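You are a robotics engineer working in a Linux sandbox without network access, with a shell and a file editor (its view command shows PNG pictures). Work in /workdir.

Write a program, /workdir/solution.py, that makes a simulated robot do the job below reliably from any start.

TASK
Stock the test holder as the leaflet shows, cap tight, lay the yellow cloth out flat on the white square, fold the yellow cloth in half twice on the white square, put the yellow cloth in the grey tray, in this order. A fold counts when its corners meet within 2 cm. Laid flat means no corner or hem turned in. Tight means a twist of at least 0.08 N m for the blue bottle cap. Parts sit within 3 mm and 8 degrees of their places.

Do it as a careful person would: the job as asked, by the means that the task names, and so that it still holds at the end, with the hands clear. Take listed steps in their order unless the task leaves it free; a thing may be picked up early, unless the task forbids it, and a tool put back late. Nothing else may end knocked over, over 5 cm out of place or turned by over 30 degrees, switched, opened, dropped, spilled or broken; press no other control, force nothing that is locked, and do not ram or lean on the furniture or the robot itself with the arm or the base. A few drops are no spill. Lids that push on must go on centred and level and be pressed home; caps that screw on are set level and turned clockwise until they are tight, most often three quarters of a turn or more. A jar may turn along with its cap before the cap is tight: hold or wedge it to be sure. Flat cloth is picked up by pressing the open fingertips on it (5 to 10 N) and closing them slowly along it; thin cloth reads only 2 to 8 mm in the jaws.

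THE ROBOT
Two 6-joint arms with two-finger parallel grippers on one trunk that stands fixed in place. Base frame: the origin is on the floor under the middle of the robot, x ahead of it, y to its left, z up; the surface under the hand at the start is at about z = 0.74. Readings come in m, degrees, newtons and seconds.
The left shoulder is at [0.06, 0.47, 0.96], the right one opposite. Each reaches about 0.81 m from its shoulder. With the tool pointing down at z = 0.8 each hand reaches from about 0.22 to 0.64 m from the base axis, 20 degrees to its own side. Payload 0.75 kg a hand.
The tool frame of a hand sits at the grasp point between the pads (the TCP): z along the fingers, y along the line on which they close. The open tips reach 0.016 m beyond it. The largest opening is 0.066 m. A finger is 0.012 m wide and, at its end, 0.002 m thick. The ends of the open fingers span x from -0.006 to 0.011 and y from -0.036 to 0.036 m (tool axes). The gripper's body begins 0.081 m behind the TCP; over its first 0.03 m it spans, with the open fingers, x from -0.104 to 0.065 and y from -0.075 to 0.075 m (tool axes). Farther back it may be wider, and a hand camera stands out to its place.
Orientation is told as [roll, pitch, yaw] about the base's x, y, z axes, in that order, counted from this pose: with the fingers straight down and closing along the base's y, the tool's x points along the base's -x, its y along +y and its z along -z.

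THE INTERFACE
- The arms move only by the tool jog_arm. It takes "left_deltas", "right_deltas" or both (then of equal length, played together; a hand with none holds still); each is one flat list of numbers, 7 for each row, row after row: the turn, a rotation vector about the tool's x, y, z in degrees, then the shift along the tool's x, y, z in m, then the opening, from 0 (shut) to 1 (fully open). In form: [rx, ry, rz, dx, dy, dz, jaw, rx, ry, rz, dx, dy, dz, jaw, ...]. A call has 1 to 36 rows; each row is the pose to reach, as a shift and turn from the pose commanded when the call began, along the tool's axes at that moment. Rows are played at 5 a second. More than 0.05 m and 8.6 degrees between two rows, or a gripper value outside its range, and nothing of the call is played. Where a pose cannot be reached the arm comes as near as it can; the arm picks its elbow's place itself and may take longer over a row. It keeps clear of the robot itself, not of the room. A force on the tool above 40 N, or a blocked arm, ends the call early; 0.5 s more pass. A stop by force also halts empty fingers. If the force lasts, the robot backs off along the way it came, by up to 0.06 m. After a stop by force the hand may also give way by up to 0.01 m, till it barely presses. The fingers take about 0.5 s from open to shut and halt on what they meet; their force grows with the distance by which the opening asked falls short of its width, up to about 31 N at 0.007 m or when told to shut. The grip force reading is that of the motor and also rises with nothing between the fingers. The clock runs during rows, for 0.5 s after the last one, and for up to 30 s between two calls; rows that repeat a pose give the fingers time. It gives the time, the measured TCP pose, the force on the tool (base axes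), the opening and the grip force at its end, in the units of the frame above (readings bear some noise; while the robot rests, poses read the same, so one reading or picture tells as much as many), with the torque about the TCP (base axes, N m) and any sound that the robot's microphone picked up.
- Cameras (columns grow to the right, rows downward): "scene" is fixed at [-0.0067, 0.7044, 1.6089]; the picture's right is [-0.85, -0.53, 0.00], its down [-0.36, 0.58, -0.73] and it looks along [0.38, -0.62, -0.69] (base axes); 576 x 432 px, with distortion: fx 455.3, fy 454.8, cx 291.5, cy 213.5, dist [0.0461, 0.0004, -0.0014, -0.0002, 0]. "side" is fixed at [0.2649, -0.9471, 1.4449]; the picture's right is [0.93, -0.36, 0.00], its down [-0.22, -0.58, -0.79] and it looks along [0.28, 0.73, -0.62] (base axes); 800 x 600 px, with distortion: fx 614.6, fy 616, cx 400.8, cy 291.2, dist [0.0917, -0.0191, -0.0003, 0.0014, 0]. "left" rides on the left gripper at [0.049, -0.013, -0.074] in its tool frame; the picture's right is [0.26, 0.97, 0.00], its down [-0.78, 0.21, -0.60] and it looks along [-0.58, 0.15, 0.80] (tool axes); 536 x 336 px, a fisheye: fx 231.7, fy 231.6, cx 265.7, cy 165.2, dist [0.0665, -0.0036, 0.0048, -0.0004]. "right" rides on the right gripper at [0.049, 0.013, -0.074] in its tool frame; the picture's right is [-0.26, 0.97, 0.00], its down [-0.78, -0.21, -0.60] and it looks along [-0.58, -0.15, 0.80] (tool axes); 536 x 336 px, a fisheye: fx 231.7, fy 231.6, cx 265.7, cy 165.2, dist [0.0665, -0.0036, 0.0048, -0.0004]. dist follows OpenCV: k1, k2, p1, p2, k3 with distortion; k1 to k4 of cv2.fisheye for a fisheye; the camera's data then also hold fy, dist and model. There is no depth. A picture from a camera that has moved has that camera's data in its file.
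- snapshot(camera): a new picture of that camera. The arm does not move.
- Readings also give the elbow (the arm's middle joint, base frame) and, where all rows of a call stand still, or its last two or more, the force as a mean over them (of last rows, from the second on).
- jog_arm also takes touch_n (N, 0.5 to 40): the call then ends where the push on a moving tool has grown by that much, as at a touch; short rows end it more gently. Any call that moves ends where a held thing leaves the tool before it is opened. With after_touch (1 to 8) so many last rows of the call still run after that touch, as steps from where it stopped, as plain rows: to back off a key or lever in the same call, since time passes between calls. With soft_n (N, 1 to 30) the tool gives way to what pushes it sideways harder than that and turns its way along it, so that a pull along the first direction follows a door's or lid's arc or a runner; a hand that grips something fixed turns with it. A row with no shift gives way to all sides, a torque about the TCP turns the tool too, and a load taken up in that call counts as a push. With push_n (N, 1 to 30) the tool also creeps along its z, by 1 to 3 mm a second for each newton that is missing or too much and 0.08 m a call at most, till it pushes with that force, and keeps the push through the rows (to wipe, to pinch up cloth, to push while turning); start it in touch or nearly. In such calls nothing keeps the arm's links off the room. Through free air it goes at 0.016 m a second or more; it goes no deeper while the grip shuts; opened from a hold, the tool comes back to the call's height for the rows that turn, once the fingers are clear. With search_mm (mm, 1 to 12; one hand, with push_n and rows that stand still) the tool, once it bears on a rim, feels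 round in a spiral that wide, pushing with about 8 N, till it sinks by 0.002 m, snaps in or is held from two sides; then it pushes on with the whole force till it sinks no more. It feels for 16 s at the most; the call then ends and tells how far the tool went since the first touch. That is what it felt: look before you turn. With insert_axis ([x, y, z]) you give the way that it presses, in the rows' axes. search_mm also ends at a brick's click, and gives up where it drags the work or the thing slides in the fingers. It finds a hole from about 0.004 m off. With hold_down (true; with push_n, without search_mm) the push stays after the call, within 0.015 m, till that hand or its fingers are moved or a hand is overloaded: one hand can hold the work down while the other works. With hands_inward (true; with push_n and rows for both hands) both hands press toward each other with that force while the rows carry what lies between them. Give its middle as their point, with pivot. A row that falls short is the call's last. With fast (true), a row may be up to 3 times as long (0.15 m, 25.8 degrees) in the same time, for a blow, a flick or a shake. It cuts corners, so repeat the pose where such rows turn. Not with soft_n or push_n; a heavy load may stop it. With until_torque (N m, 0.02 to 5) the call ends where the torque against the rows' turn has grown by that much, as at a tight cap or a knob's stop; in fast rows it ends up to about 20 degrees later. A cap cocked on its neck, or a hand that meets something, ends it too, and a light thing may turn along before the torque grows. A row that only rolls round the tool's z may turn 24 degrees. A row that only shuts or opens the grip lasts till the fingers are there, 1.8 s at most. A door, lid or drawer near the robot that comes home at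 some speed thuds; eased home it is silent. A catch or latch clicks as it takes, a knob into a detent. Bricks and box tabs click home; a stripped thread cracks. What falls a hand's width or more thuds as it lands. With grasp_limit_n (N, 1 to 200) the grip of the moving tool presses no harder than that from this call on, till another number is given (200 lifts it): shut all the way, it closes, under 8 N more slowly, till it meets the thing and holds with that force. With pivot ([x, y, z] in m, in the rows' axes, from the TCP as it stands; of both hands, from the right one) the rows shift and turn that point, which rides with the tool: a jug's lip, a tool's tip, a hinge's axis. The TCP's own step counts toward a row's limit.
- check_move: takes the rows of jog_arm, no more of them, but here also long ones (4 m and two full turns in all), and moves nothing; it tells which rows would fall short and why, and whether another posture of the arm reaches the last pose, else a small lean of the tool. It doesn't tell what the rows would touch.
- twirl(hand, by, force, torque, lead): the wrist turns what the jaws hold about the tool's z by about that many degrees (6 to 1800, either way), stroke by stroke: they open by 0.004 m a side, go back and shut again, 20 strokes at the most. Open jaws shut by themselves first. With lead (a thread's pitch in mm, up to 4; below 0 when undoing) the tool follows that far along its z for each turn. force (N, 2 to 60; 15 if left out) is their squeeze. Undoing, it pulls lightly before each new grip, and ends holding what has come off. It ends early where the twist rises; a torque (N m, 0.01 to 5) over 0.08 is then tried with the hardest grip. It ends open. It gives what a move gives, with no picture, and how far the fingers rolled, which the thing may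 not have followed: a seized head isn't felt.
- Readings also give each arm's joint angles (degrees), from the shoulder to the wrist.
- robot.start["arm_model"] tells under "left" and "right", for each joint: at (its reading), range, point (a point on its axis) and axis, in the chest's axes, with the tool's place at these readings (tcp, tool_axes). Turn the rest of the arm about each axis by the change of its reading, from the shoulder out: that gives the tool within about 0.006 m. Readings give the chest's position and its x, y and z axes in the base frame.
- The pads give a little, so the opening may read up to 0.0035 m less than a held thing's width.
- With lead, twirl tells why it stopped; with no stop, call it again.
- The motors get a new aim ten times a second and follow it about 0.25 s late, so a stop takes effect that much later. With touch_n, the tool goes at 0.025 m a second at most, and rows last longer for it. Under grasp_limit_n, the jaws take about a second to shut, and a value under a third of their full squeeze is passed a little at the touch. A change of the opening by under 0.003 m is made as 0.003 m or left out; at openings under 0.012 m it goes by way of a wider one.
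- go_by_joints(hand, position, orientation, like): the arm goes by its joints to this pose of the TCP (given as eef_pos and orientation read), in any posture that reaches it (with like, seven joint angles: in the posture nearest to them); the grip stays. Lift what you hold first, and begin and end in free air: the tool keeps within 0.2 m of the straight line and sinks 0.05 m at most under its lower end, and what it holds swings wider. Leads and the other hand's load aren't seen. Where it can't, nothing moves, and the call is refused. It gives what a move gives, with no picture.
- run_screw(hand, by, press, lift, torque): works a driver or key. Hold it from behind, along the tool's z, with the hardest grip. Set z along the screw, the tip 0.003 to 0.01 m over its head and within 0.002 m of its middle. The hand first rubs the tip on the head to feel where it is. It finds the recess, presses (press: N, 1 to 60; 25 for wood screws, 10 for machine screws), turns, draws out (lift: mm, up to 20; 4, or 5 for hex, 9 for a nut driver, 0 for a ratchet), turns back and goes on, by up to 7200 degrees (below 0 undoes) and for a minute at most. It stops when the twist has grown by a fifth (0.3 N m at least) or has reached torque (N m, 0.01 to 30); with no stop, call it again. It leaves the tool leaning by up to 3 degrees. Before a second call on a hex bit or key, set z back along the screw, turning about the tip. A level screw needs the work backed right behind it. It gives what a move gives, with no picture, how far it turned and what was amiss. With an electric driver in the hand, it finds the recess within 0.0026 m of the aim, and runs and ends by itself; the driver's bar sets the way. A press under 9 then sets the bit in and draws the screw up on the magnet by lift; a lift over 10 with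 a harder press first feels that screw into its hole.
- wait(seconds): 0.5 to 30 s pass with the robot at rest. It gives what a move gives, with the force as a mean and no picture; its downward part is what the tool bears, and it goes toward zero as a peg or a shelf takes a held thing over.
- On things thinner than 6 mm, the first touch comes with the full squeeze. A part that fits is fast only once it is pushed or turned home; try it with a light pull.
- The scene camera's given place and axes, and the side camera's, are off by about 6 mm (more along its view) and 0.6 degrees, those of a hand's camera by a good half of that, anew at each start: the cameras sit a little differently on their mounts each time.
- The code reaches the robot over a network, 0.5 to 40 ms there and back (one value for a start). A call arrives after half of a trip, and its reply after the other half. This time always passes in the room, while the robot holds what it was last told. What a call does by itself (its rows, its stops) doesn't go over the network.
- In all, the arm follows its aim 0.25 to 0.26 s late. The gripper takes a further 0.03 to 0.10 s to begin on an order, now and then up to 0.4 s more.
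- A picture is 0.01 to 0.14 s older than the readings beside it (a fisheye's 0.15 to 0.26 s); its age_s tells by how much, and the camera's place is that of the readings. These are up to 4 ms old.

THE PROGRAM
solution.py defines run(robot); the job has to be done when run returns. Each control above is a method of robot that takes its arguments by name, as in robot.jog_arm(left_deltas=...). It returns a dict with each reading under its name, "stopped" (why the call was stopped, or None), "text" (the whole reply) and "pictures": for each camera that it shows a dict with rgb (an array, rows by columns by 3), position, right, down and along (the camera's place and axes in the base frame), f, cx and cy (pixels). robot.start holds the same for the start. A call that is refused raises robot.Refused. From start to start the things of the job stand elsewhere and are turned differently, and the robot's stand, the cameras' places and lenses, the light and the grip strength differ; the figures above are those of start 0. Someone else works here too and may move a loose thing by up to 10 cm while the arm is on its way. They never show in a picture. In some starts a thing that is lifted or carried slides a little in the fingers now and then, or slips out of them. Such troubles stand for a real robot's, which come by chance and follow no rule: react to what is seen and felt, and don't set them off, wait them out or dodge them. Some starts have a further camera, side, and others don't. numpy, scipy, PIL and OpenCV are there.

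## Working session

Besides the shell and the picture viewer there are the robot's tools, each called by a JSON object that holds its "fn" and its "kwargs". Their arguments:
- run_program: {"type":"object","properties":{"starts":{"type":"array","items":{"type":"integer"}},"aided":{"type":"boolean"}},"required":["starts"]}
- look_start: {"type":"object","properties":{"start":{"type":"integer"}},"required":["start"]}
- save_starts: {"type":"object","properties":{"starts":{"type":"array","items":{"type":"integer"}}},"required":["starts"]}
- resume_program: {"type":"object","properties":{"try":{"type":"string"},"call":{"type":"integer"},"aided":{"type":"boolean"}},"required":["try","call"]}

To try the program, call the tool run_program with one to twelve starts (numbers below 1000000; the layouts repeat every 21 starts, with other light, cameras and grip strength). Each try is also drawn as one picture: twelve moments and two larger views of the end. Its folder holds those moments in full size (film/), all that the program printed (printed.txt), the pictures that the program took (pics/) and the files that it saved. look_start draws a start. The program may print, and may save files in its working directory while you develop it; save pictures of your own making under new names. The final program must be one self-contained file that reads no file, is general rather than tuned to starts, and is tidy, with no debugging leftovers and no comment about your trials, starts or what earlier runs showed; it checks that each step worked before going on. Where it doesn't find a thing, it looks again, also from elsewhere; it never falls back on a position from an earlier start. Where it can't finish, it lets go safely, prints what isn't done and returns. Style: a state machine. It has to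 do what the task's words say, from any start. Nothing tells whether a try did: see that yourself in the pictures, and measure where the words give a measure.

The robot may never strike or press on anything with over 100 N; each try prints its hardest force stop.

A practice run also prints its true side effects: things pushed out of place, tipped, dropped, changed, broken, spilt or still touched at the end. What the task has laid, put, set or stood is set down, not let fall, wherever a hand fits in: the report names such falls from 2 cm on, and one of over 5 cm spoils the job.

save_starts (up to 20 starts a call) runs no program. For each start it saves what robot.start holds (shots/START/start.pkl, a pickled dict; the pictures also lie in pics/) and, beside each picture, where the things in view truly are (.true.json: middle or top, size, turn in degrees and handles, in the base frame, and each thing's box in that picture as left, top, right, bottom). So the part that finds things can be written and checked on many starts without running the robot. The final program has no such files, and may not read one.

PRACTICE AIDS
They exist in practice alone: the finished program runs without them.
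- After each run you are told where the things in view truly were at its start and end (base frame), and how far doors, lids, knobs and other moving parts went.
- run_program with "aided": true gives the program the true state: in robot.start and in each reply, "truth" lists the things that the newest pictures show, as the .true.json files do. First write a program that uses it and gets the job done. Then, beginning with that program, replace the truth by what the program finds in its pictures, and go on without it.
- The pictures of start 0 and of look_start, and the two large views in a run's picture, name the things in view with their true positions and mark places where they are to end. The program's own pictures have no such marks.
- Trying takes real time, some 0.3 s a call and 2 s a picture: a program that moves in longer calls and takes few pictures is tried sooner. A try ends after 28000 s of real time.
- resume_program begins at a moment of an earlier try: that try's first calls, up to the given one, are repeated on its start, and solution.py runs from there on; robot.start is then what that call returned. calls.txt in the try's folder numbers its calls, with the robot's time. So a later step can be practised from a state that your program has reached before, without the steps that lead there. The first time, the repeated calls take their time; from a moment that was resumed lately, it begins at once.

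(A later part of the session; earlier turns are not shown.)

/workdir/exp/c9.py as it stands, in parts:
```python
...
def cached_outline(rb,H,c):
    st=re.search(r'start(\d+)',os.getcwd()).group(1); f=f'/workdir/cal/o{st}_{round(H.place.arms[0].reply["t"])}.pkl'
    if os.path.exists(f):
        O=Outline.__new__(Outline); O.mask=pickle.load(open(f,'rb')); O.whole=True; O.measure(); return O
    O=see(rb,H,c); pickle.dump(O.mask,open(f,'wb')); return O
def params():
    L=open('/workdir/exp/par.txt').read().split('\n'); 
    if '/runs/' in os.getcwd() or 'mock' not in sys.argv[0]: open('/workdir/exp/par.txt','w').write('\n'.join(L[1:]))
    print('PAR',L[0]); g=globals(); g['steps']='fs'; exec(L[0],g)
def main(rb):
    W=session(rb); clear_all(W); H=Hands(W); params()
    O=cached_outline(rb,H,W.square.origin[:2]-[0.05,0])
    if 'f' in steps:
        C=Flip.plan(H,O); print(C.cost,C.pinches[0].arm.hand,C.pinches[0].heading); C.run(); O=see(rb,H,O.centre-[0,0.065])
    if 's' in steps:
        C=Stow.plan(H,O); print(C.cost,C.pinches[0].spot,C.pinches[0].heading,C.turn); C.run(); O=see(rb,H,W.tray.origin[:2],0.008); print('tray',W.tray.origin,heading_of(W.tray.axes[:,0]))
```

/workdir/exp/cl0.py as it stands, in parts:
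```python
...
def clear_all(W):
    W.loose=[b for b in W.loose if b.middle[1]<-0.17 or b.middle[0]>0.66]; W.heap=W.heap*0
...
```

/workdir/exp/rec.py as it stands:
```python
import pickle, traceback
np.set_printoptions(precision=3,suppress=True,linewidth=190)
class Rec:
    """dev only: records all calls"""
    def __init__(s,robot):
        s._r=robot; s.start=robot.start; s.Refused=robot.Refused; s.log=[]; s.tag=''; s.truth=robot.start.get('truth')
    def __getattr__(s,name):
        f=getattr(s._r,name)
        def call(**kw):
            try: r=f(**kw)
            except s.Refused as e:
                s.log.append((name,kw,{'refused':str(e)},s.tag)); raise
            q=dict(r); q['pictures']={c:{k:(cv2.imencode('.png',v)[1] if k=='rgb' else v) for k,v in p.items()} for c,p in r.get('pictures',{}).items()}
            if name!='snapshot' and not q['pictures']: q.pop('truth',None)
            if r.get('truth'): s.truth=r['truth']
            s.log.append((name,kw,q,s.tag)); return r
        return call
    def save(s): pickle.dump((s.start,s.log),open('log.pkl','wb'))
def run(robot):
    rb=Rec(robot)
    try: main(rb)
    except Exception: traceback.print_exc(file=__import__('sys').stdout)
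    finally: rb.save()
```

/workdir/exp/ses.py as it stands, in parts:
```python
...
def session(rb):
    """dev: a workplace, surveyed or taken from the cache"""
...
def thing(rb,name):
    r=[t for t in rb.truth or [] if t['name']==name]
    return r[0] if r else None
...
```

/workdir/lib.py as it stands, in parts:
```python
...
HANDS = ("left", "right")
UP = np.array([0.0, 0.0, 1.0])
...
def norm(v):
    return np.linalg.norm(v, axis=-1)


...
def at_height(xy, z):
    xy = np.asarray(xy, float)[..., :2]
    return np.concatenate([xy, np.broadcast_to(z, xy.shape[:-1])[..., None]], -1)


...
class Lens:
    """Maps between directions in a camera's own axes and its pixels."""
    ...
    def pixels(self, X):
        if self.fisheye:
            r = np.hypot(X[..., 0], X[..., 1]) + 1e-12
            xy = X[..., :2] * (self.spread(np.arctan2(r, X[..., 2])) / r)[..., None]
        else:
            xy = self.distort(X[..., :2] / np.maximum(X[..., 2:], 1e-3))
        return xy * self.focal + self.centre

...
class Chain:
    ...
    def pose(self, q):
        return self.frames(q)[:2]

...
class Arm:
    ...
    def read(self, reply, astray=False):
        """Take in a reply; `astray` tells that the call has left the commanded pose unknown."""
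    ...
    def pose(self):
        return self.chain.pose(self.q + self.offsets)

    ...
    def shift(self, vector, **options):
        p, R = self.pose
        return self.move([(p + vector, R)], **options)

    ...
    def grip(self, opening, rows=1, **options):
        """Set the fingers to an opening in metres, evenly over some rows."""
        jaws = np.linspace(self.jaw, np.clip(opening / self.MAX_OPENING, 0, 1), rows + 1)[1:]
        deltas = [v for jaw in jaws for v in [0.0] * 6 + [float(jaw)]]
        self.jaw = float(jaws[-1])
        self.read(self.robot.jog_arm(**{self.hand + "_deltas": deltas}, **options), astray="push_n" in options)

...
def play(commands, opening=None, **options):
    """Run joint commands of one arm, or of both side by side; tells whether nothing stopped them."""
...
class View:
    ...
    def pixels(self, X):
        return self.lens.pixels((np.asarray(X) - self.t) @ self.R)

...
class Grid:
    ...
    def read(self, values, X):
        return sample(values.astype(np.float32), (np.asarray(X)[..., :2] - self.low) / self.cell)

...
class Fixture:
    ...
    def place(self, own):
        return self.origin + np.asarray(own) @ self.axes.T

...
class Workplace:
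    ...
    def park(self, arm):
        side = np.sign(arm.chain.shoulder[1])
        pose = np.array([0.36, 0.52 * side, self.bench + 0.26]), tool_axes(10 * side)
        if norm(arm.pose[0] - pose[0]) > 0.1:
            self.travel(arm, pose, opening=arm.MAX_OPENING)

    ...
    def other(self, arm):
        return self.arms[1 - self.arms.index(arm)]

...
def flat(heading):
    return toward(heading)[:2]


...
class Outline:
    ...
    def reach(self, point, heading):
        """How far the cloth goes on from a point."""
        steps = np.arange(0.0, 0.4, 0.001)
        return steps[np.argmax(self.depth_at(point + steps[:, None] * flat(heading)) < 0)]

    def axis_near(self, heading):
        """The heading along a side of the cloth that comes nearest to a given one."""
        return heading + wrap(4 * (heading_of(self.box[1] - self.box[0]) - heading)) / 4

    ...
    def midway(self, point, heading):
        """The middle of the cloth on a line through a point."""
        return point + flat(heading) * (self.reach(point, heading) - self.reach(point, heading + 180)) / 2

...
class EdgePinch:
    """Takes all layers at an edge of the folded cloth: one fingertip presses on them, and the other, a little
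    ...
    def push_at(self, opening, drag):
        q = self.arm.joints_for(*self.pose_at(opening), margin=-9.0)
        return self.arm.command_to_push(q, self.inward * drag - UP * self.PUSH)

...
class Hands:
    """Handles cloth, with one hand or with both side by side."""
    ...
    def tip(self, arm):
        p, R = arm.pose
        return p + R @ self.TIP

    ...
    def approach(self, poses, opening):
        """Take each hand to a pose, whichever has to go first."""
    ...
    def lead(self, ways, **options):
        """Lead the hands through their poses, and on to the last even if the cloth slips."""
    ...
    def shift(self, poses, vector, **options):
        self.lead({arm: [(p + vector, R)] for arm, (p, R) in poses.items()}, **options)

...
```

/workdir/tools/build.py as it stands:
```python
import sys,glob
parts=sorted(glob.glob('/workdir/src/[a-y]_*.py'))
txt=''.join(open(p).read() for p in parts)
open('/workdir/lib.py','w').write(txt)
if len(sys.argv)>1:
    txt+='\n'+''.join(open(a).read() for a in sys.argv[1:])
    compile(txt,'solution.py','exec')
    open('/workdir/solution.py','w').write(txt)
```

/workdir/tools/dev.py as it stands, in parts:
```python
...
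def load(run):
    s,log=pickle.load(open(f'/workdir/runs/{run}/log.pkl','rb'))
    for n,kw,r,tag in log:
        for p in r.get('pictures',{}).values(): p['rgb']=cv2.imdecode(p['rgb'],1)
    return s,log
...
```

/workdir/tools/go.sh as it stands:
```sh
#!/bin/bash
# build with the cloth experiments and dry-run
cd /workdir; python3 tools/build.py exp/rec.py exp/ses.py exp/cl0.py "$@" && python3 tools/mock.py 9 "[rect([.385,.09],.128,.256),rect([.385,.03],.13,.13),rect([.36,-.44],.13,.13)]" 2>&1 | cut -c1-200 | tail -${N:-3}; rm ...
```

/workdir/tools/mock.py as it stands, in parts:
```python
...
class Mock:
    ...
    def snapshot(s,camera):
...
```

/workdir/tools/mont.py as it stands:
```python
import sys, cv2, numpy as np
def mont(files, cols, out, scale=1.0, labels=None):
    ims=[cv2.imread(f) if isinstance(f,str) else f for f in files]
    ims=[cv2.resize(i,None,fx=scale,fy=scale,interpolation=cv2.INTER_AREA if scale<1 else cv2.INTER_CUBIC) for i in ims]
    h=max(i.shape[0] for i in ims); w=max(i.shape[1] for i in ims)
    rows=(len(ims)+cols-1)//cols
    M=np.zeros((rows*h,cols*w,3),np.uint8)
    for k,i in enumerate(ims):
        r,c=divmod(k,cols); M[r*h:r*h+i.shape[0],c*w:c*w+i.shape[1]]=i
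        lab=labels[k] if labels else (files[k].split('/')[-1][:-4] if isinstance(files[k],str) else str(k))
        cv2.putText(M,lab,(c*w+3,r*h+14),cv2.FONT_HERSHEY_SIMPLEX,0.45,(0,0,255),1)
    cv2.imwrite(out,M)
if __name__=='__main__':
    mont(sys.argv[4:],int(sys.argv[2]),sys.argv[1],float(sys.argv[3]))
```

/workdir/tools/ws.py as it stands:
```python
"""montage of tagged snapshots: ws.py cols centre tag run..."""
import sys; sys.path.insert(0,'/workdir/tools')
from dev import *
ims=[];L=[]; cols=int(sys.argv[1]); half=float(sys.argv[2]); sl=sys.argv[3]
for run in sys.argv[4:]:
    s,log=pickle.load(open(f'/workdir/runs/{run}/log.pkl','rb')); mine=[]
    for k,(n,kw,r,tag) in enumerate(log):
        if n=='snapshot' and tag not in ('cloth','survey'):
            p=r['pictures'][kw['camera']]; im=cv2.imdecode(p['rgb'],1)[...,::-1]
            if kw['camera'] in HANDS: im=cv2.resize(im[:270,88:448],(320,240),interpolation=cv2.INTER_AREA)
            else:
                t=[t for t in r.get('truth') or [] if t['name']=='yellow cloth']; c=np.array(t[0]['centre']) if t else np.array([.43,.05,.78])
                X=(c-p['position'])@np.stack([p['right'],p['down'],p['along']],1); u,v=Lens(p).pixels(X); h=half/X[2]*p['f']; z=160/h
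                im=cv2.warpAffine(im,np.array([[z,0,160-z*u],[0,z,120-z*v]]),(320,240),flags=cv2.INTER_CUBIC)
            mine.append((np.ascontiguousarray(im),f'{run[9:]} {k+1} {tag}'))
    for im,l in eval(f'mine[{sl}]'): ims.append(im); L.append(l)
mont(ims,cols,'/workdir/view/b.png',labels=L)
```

```bash
cd /workdir; for r in 035 036 037 038; do tail -n +2 runs/${r}*/out.txt | cut -c1-170; done; python3 tools/ws.py 5 0.15 : 035_start9 ; cp view/b.png view/c.png; python3 tools/sh.py 5 256 035_start9 036_start9 037_start9 038_start9; python3 - <<'X'
import cv2,numpy as np
a,b=cv2.imread('/workdir/view/a.png'),cv2.imread('/workdir/view/b.png'); w=max(a.shape[1],b.shape[1])
cv2.imwrite('/workdir/view/b.png',np.vstack([np.pad(x,((0,0),(0,w-x.shape[1]),(0,0))) for x in (b,a)]))
X
```

```text
PAR Flip.OPENING=0.024
0.2066957893488306 left 0.0
     down [-1.564  1.426  2.457]
     shut [ 0.511 -6.888  2.779] 0.0017 16.1
    180 11 (0.27, 0.789, [[440, -8, 752], [451, -34, 741], [449, -34, 742], [438, -13, 773]])
    open 14 (0.27, 0.769, [[445, -1, 743], [451, -34, 741], [449, -34, 742], [440, -27, 768]])
28 316.2 area 0.27 True [0.388 0.028] 0 [135. 131. 131.] [131. 133. 131.] gaps [3. 7. 4. 4.] 
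    true (0.27, 0.761, [[448, -10, 744], [451, -34, 741], [450, -34, 742], [442, -38, 754]])
0.39340480646606735 [0.352 0.029] 90.0 6.692544609167044
     down [-0.758 -2.079  2.878]
     shut [-5.096  0.747  2.725] 0.0065 20.6
    rise 36 (0.21, 0.792, [[457, -14, 747], [451, -34, 741], [452, -34, 742], [452, -35, 752]])
    hang 38 (0.1, 0.914, [[458, -470, 792], [432, -457, 780], [435, -467, 784], [444, -481, 792]])
    down 40 (0.24, 0.775, [[435, -491, 757], [407, -448, 744], [410, -477, 744], [432, -502, 760]])
48 320.2 area 0.27 True [ 0.381 -0.43 ] 2 [135. 133. 129.] [127. 131. 131.] gaps [ 8. 18. 13.  3.] 
    true (0.24, 0.77, [[434, -491, 755], [405, -447, 745], [410, -477, 744], [431, -502, 756]])
tray [ 0.36  -0.426  0.738] 6.692544609167103
PAR Flip.OPENING=0.04;steps='f'
0.2066957893488306 left 0.0
     down [-2.602  2.098  2.386]
     shut [-0.563 -4.453  2.601] 0.0044 5.3
    180 11 (0.27, 0.776, [[437, -11, 752], [451, -34, 741], [446, -42, 741], [426, -14, 776]])
    open 14 (0.27, 0.773, [[445, 8, 744], [451, -34, 741], [445, -41, 741], [435, -25, 772]])
28 316.0 area 0.28 True [0.39  0.029] -2 [133. 130. 131.] [133. 139. 139.] gaps [ 5.  9.  5. 10.] 
    true (0.27, 0.774, [[443, -9, 744], [451, -34, 741], [445, -41, 741], [440, -41, 753]])
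PAR EdgePinch.INSIDE=0.02;steps='f'
0.2564738190546073 left 0.0
     down [0.372 1.654 2.452]
     shut [ 2.482 -4.661  3.221] 0.0075 5.6
    180 11 (0.34, 0.772, [[479, 149, 741], [451, -34, 741], [445, -44, 741], [445, -18, 763]])
    open 14 (0.35, 0.771, [[480, 150, 741], [451, -34, 741], [444, -45, 741], [446, -20, 759]])
30 316.9 area 0.34 True [0.402 0.041] -15 [ 87. 132. 134.] [136. 175. 195.] gaps [20. 18. 12. 68.] 
    true (0.34, 0.77, [[475, 125, 741], [451, -34, 741], [442, -47, 741], [442, -49, 751]])
PAR EdgePinch.SHUT=0.0005;Flip.SWEEP_HEIGHT=0.003;steps='f'
0.2066957893488306 left 0.0
     down [-3.233  1.984  2.376]
     shut [-0.51  -6.767  2.906] 0.0037 23.7
    180 11 (0.27, 0.792, [[441, -9, 751], [451, -34, 741], [446, -37, 741], [437, -10, 774]])
    open 14 (0.27, 0.786, [[444, -8, 752], [451, -34, 741], [446, -37, 741], [438, -27, 770]])
28 311.0 area 0.3 True [0.391 0.008] -2 [136. 132. 128.] [137. 147. 151.] gaps [15.  7.  6. 10.] 
    true (0.29, 0.757, [[449, -50, 746], [451, -34, 741], [446, -43, 741], [443, -71, 749]])
```

View /workdir/view/b.png

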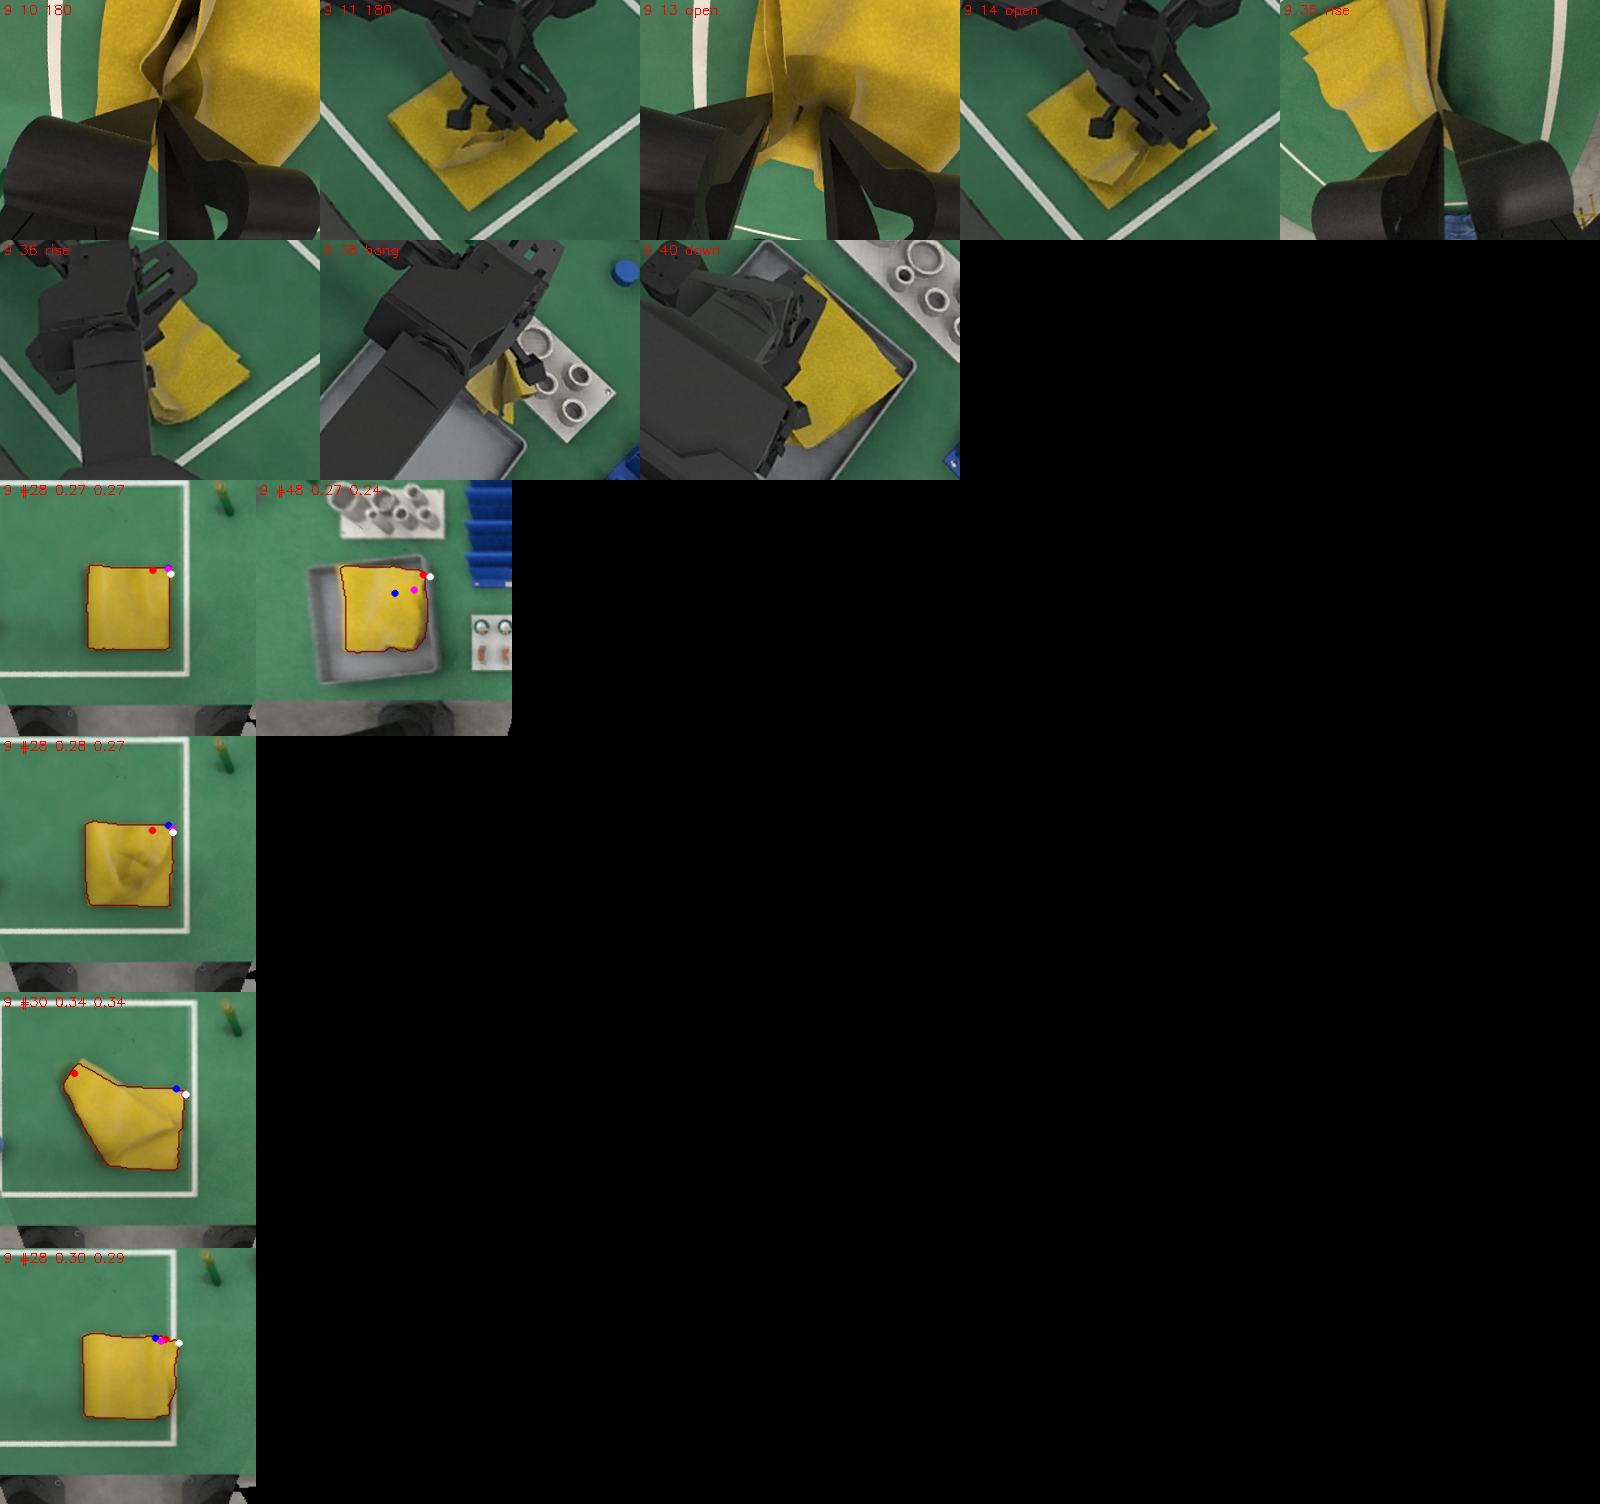

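```bash
cd /workdir; python3 - <<'X'
import sys; sys.path.insert(0,'/workdir/tools')
from dev import *
ims=[];L=[]
for run in ('035_start9','036_start9'):
    s,log=pickle.load(open(f'/workdir/runs/{run}/log.pkl','rb')); n=0
    for k,(nm,kw,r,tag) in enumerate(log[:29]):
        if nm=='snapshot' and kw['camera'] in HANDS:
            p=r['pictures'][kw['camera']]; im=cv2.imdecode(p['rgb'],1)[...,::-1]
            X=(np.array([0.40,0.0,0.75])-p['position'])@np.stack([p['right'],p['down'],p['along']],1); u,v=Lens(p).pixels(X); z=min(200/(0.1/norm(X)*p['f']),5); z=max(z,1.4)
            if tag=='cloth':
                n+=1
                if n>2: continue
            im=cv2.warpAffine(im,np.array([[z,0,200-z*u],[0,z,170-z*v]]),(400,340),flags=cv2.INTER_CUBIC)
            ims.append(np.ascontiguousarray(im)); L.append(f'{run[:3]} {k+1} {tag} {kw["camera"]}')
mont(ims,4,'/workdir/view/b.png',labels=L)
X
```

```text
(no output)
```

View /workdir/view/b.png

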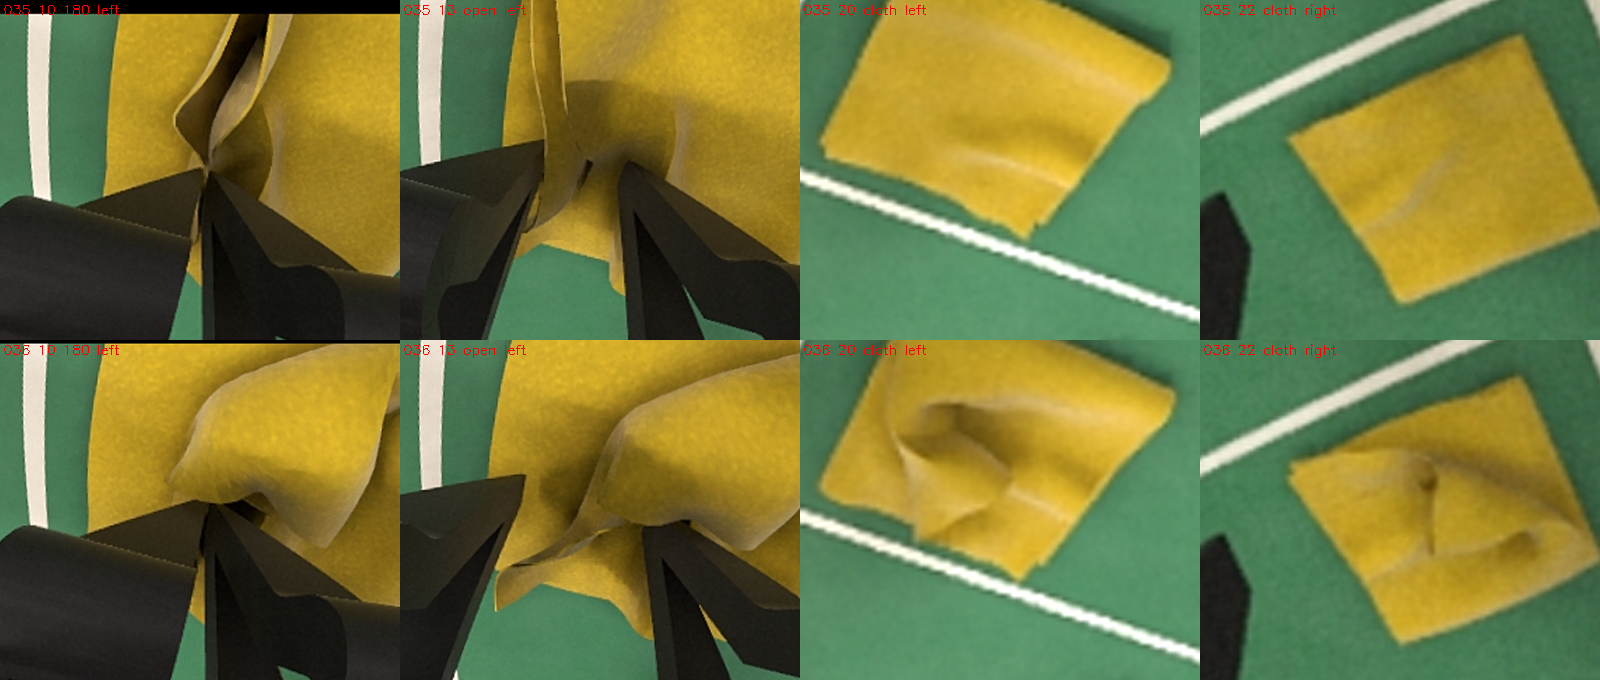

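```bash
cd /workdir; python3 - <<'X'
s=open('exp/c9.py').read()
open('exp/c9a.py','w').write(s[:s.index('def main')])
open('exp/c9.py','w').write(s[s.index('def main'):])
X
cat > exp/c10.py <<'X'
def rel(H,arm,pinch,label):
    rb=H.place.robot; rb.tag=label; rb.snapshot(camera=arm.hand); rb.tag=''
    c=np.array(thing(rb,'yellow cloth')['own_corners']); edge=at_height(pinch.spot,0.74)-pinch.inward*pinch.INSIDE
    k=(0,3) if arm.hand=='left' else (1,2); f=lambda X:(np.array([(X-edge)@pinch.inward,X[0]-edge[0],X[2]-0.74])*1e3).round().astype(int).tolist()
    print('   ',label,'tip',f(H.tip(arm)),'open',arm.opening,'bottom',f(c[k[0]]),'top',f(c[k[1]]),'tilt',round(np.degrees(np.arcsin(abs(arm.pose[1][2,1]))),1))
def trial(H,O,arm,along,d,off=0.05,stages=3,**kw):
    for k,v in kw.items(): setattr(EdgePinch,k,v)
    mid=O.midway(O.centre,0)+flat(0)*off; edge=mid-flat(along)*O.reach(mid,along+180)
    P=min((EdgePinch(H,arm,edge,along,s,d) for s in (90,-90)),key=lambda p:p.cost)
    H.place.park(H.place.other(arm)); H.approach({arm:(P.pose[0]+UP*0.06,P.pose[1])},P.span); H.shift({arm:P.pose},UP*0.004,step=0.015)
    play({arm:[P.push_at(P.span,0.0)]}); rel(H,arm,P,'down')
    for k in range(stages):
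        goal=P.span*(1-(k+1)/stages)
        while not play({arm:[P.push_at(o,P.DRAG) for o in np.linspace(arm.opening,goal,2+int(max(arm.opening-goal,0)/0.004))[1:]]},goal): arm.jaw=arm.opening/arm.MAX_OPENING
        rel(H,arm,P,f'close{k}')
    p,R=arm.pose; H.lead({arm:[(p+UP*0.012,R),(p+UP*0.06,R)]},step=0.012); rel(H,arm,P,'up')
    H.lead({arm:[(p+UP*0.006-P.inward*0.01,R)]},step=0.02); arm.grip(0.04); H.lead({arm:[(p+UP*0.08,R)]}); rel(H,arm,P,'free')
def main(rb):
    W=session(rb); clear_all(W); H=Hands(W); params()
    O=cached_outline(rb,H,W.square.origin[:2]-[0.05,0])
    for arm,along,Q in zip(W.arms,(O.axis_near(-90),O.axis_near(90)),T):
        print(Q); trial(H,O,arm,along,**Q)
X
cat > exp/par.txt <<'X'
T=[dict(d=0.0021),dict(d=0.0015,PUSH=6,DRAG=4)]
T=[dict(d=0.0015,PUSH=6,DRAG=2,INSIDE=0.045),dict(d=0.0021,PUSH=8,DRAG=5,INSIDE=0.045)]
X
N=6 tools/go.sh exp/c9a.py exp/c10.py
```

```text
    close1 tip [24, -15, -1] open 0.011666688000000001 bottom [-204, -99, 8] top [-282, -54, 6] tilt 5.0
    close2 tip [29, -15, -1] open 0.002 bottom [-204, -99, 8] top [-282, -54, 6] tilt 12.5
    up tip [30, -13, 69] open 0.002 bottom [-204, -99, 8] top [-282, -54, 6] tilt 13.0
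    free tip [31, -15, 89] open 0.040000026 bottom [-204, -99, 8] top [-282, -54, 6] tilt 12.9

min gap 0.40463537075166
```

{"fn": "resume_program", "kwargs": {"try": "027_start9", "call": 160, "aided": true}}

```text
start 9: the program ran to its end; ended at 315 s after 36 calls; force stops 0; side effects: none; picture: runs/039_start9/film.png
truly, at the start (base frame, m): cleaner bottle middle [0.559, -0.221, 0.776], turned 163.0 degrees; black loupe middle [0.621, 0.003, 0.755], turned -69.0 degrees; orange brush middle [0.639, -0.094, 0.745], turned 164.0 degrees; green test cell middle [0.58, -0.318, 0.765], turned 53.0 degrees; green test cell middle [0.538, -0.13, 0.765], turned 150.0 degrees; green test cell middle [0.666, -0.165, 0.765], turned -96.0 degrees; blue bottle cap middle [0.671, -0.452, 0.747], turned -171.0 degrees; yellow cloth middle [0.414, -0.223, 0.757], its own corners [[0.374, -0.148, 0.741], [0.335, -0.24, 0.748], [0.38, -0.318, 0.746], [0.501, -0.217, 0.741]], 31% lying open; white square top [0.435, 0.09, 0.74], turned -90.0 degrees; grey tray top [0.357, -0.426, 0.743], turned -83.0 degrees; folded blue t-shirt middle [0.454, 0.736, 0.769], turned -89.0 degrees; folded blue t-shirt middle [0.459, 0.742, 0.75], turned -91.0 degrees; grey tray middle [0.357, -0.426, 0.751], turned -83.0 degrees; blue t-shirt middle [0.505, 0.417, 0.757], its own corners (two of the hem, then the upper outer ends) [[0.35, 0.239, 0.767], [0.602, 0.361, 0.796], [0.644, 0.41, 0.799], [0.304, 0.541, 0.744]], the middle of its top edge [0.587, 0.537, 0.757], 30% lying open; silver power switch middle [0.305, -0.586, 0.757], turned -90.0 degrees; green safe speaker middle [0.347, -0.586, 0.756], turned -90.0 degrees
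truly, at the end (base frame, m): cleaner bottle middle [0.559, -0.221, 0.776], turned 163.0 degrees; black loupe middle [0.621, 0.003, 0.755], turned -69.0 degrees; orange brush middle [0.639, -0.094, 0.745], turned 164.0 degrees; green test cell middle [0.58, -0.318, 0.765], turned 53.0 degrees; green test cell middle [0.538, -0.13, 0.765], turned 150.0 degrees; green test cell middle [0.666, -0.165, 0.765], turned -96.0 degrees; blue bottle cap middle [0.671, -0.452, 0.747], turned -171.0 degrees; yellow cloth middle [0.399, 0.088, 0.744], its own corners [[0.449, 0.217, 0.742], [0.455, -0.031, 0.742], [0.461, -0.018, 0.741], [0.463, 0.201, 0.741]], 49% lying open; white square top [0.435, 0.09, 0.74], turned -90.0 degrees; grey tray top [0.357, -0.426, 0.743], turned -83.0 degrees; blue t-shirt middle [0.505, 0.417, 0.757], its own corners (two of the hem, then the upper outer ends) [[0.349, 0.239, 0.767], [0.602, 0.361, 0.796], [0.644, 0.41, 0.799], [0.304, 0.541, 0.744]], the middle of its top edge [0.587, 0.537, 0.757], 30% lying open; folded blue t-shirt middle [0.454, 0.736, 0.769], turned -89.0 degrees; folded blue t-shirt middle [0.459, 0.742, 0.75], turned -91.0 degrees; leaflet middle [0.805, -0.23, 0.873], turned -88.0 degrees; grey tray middle [0.357, -0.426, 0.751], turned -83.0 degrees; yellow box middle [0.7, 0.645, 0.752], turned -86.0 degrees
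```

{"fn": "resume_program", "kwargs": {"try": "027_start9", "call": 160, "aided": true}}

```text
start 9: the program ran to its end; ended at 318 s after 37 calls; force stops 0; side effects: none; picture: runs/040_start9/film.png
truly, at the start (base frame, m): cleaner bottle middle [0.559, -0.221, 0.776], turned 163.0 degrees; black loupe middle [0.621, 0.003, 0.755], turned -69.0 degrees; orange brush middle [0.639, -0.094, 0.745], turned 164.0 degrees; green test cell middle [0.58, -0.318, 0.765], turned 53.0 degrees; green test cell middle [0.538, -0.13, 0.765], turned 150.0 degrees; green test cell middle [0.666, -0.165, 0.765], turned -96.0 degrees; blue bottle cap middle [0.671, -0.452, 0.747], turned -171.0 degrees; yellow cloth middle [0.414, -0.223, 0.757], its own corners [[0.374, -0.148, 0.741], [0.335, -0.24, 0.748], [0.38, -0.318, 0.746], [0.501, -0.217, 0.741]], 31% lying open; white square top [0.435, 0.09, 0.74], turned -90.0 degrees; grey tray top [0.357, -0.426, 0.743], turned -83.0 degrees; folded blue t-shirt middle [0.454, 0.736, 0.769], turned -89.0 degrees; folded blue t-shirt middle [0.459, 0.742, 0.75], turned -91.0 degrees; grey tray middle [0.357, -0.426, 0.751], turned -83.0 degrees; blue t-shirt middle [0.505, 0.417, 0.757], its own corners (two of the hem, then the upper outer ends) [[0.35, 0.239, 0.767], [0.602, 0.361, 0.796], [0.644, 0.41, 0.799], [0.304, 0.541, 0.744]], the middle of its top edge [0.587, 0.537, 0.757], 30% lying open; silver power switch middle [0.305, -0.586, 0.757], turned -90.0 degrees; green safe speaker middle [0.347, -0.586, 0.756], turned -90.0 degrees
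truly, at the end (base frame, m): cleaner bottle middle [0.559, -0.221, 0.776], turned 163.0 degrees; black loupe middle [0.621, 0.003, 0.755], turned -69.0 degrees; orange brush middle [0.639, -0.094, 0.745], turned 164.0 degrees; green test cell middle [0.58, -0.318, 0.765], turned 53.0 degrees; green test cell middle [0.538, -0.13, 0.765], turned 150.0 degrees; green test cell middle [0.666, -0.165, 0.765], turned -96.0 degrees; blue bottle cap middle [0.671, -0.452, 0.747], turned -171.0 degrees; yellow cloth middle [0.405, 0.096, 0.744], its own corners [[0.451, 0.214, 0.741], [0.463, -0.022, 0.745], [0.465, -0.021, 0.746], [0.453, 0.213, 0.742]], 47% lying open; white square top [0.435, 0.09, 0.74], turned -90.0 degrees; grey tray top [0.357, -0.426, 0.743], turned -83.0 degrees; blue t-shirt middle [0.505, 0.417, 0.757], its own corners (two of the hem, then the upper outer ends) [[0.349, 0.239, 0.767], [0.602, 0.361, 0.796], [0.644, 0.41, 0.799], [0.304, 0.541, 0.744]], the middle of its top edge [0.587, 0.537, 0.757], 30% lying open; folded blue t-shirt middle [0.454, 0.736, 0.769], turned -89.0 degrees; folded blue t-shirt middle [0.459, 0.742, 0.75], turned -91.0 degrees; leaflet middle [0.805, -0.23, 0.873], turned -88.0 degrees; yellow box middle [0.7, 0.645, 0.752], turned -86.0 degrees; grey tray middle [0.357, -0.426, 0.751], turned -83.0 degrees
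```

```bash
cd /workdir; for r in 039 040; do tail -n +3 runs/${r}*/out.txt | cut -c1-170; done; python3 tools/ws.py 6 0.15 : 039_start9 040_start9
```

```text
{'d': 0.0021}
    down tip [12, 0, 1] open 0.036 bottom [3, 7, 1] top [8, 8, 1] tilt 3.2
    close0 tip [23, -1, 1] open 0.0221 bottom [14, 6, 0] top [14, 10, 1] tilt 5.1
    close1 tip [32, 1, 1] open 0.0116 bottom [29, 7, 0] top [28, 11, 0] tilt 9.0
    close2 tip [32, 3, 3] open 0.0061 bottom [32, 9, 0] top [31, 12, 2] tilt 14.2
    up tip [34, 0, 64] open 0.002 bottom [36, 5, 59] top [33, 11, 72] tilt 14.4
    free tip [32, 5, 84] open 0.0401 bottom [12, 11, 2] top [9, 16, 3] tilt 14.2
{'d': 0.0015, 'PUSH': 6, 'DRAG': 4}
    down tip [13, 0, 0] open 0.0337 bottom [0, 11, 1] top [1, 9, 6] tilt 2.1
    close0 tip [18, -1, 0] open 0.0218 bottom [7, 10, 0] top [8, 9, 7] tilt 3.3
    close1 tip [22, 2, 0] open 0.0133 bottom [16, 12, 0] top [15, 12, 7] tilt 5.7
    close2 tip [28, 4, 2] open 0.0065 bottom [26, 13, 4] top [25, 13, 7] tilt 13.7
    up tip [29, 0, 60] open 0.002 bottom [28, 9, 66] top [28, 9, 67] tilt 13.7
    free tip [25, 3, 82] open 0.0401 bottom [3, 15, 2] top [16, 21, 1] tilt 13.5
{'d': 0.0015, 'PUSH': 6, 'DRAG': 2, 'INSIDE': 0.045}
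    down tip [17, -1, 1] open 0.0503 bottom [3, 7, 1] top [8, 6, 2] tilt 1.4
    close0 tip [25, -1, 1] open 0.0333 bottom [10, 7, 1] top [10, 5, 2] tilt 2.1
    close1 tip [35, 0, 1] open 0.0143 bottom [31, 7, 1] top [30, 5, 4] tilt 4.2
    close2 tip [39, 0, 1] open 0.0044 bottom [39, 8, 2] top [38, 6, 4] tilt 13.5
    up tip [39, -1, 61] open 0.0027 bottom [39, 7, 61] top [38, 4, 64] tilt 13.5
    free tip [37, 2, 83] open 0.0398 bottom [14, 9, 1] top [12, 8, 3] tilt 13.4
{'d': 0.0021, 'PUSH': 8, 'DRAG': 5, 'INSIDE': 0.045}
    down tip [18, -1, 0] open 0.051 bottom [8, 12, 1] top [10, 12, 2] tilt 1.9
    close0 tip [23, -1, 0] open 0.0354 bottom [8, 13, 1] top [5, 12, 2] tilt 2.6
    close1 tip [33, 1, 0] open 0.0163 bottom [24, 11, 0] top [24, 13, 2] tilt 6.0
    close2 tip [40, 3, 0] open 0.0024 bottom [38, 11, 8] top [40, 14, 3] tilt 13.6
    up tip [40, 2, 57] open 0.002 bottom [38, 8, 66] top [40, 13, 59] tilt 13.2
    free tip [41, 2, 75] open 0.0401 bottom [12, 23, 5] top [13, 25, 6] tilt 13.4
```

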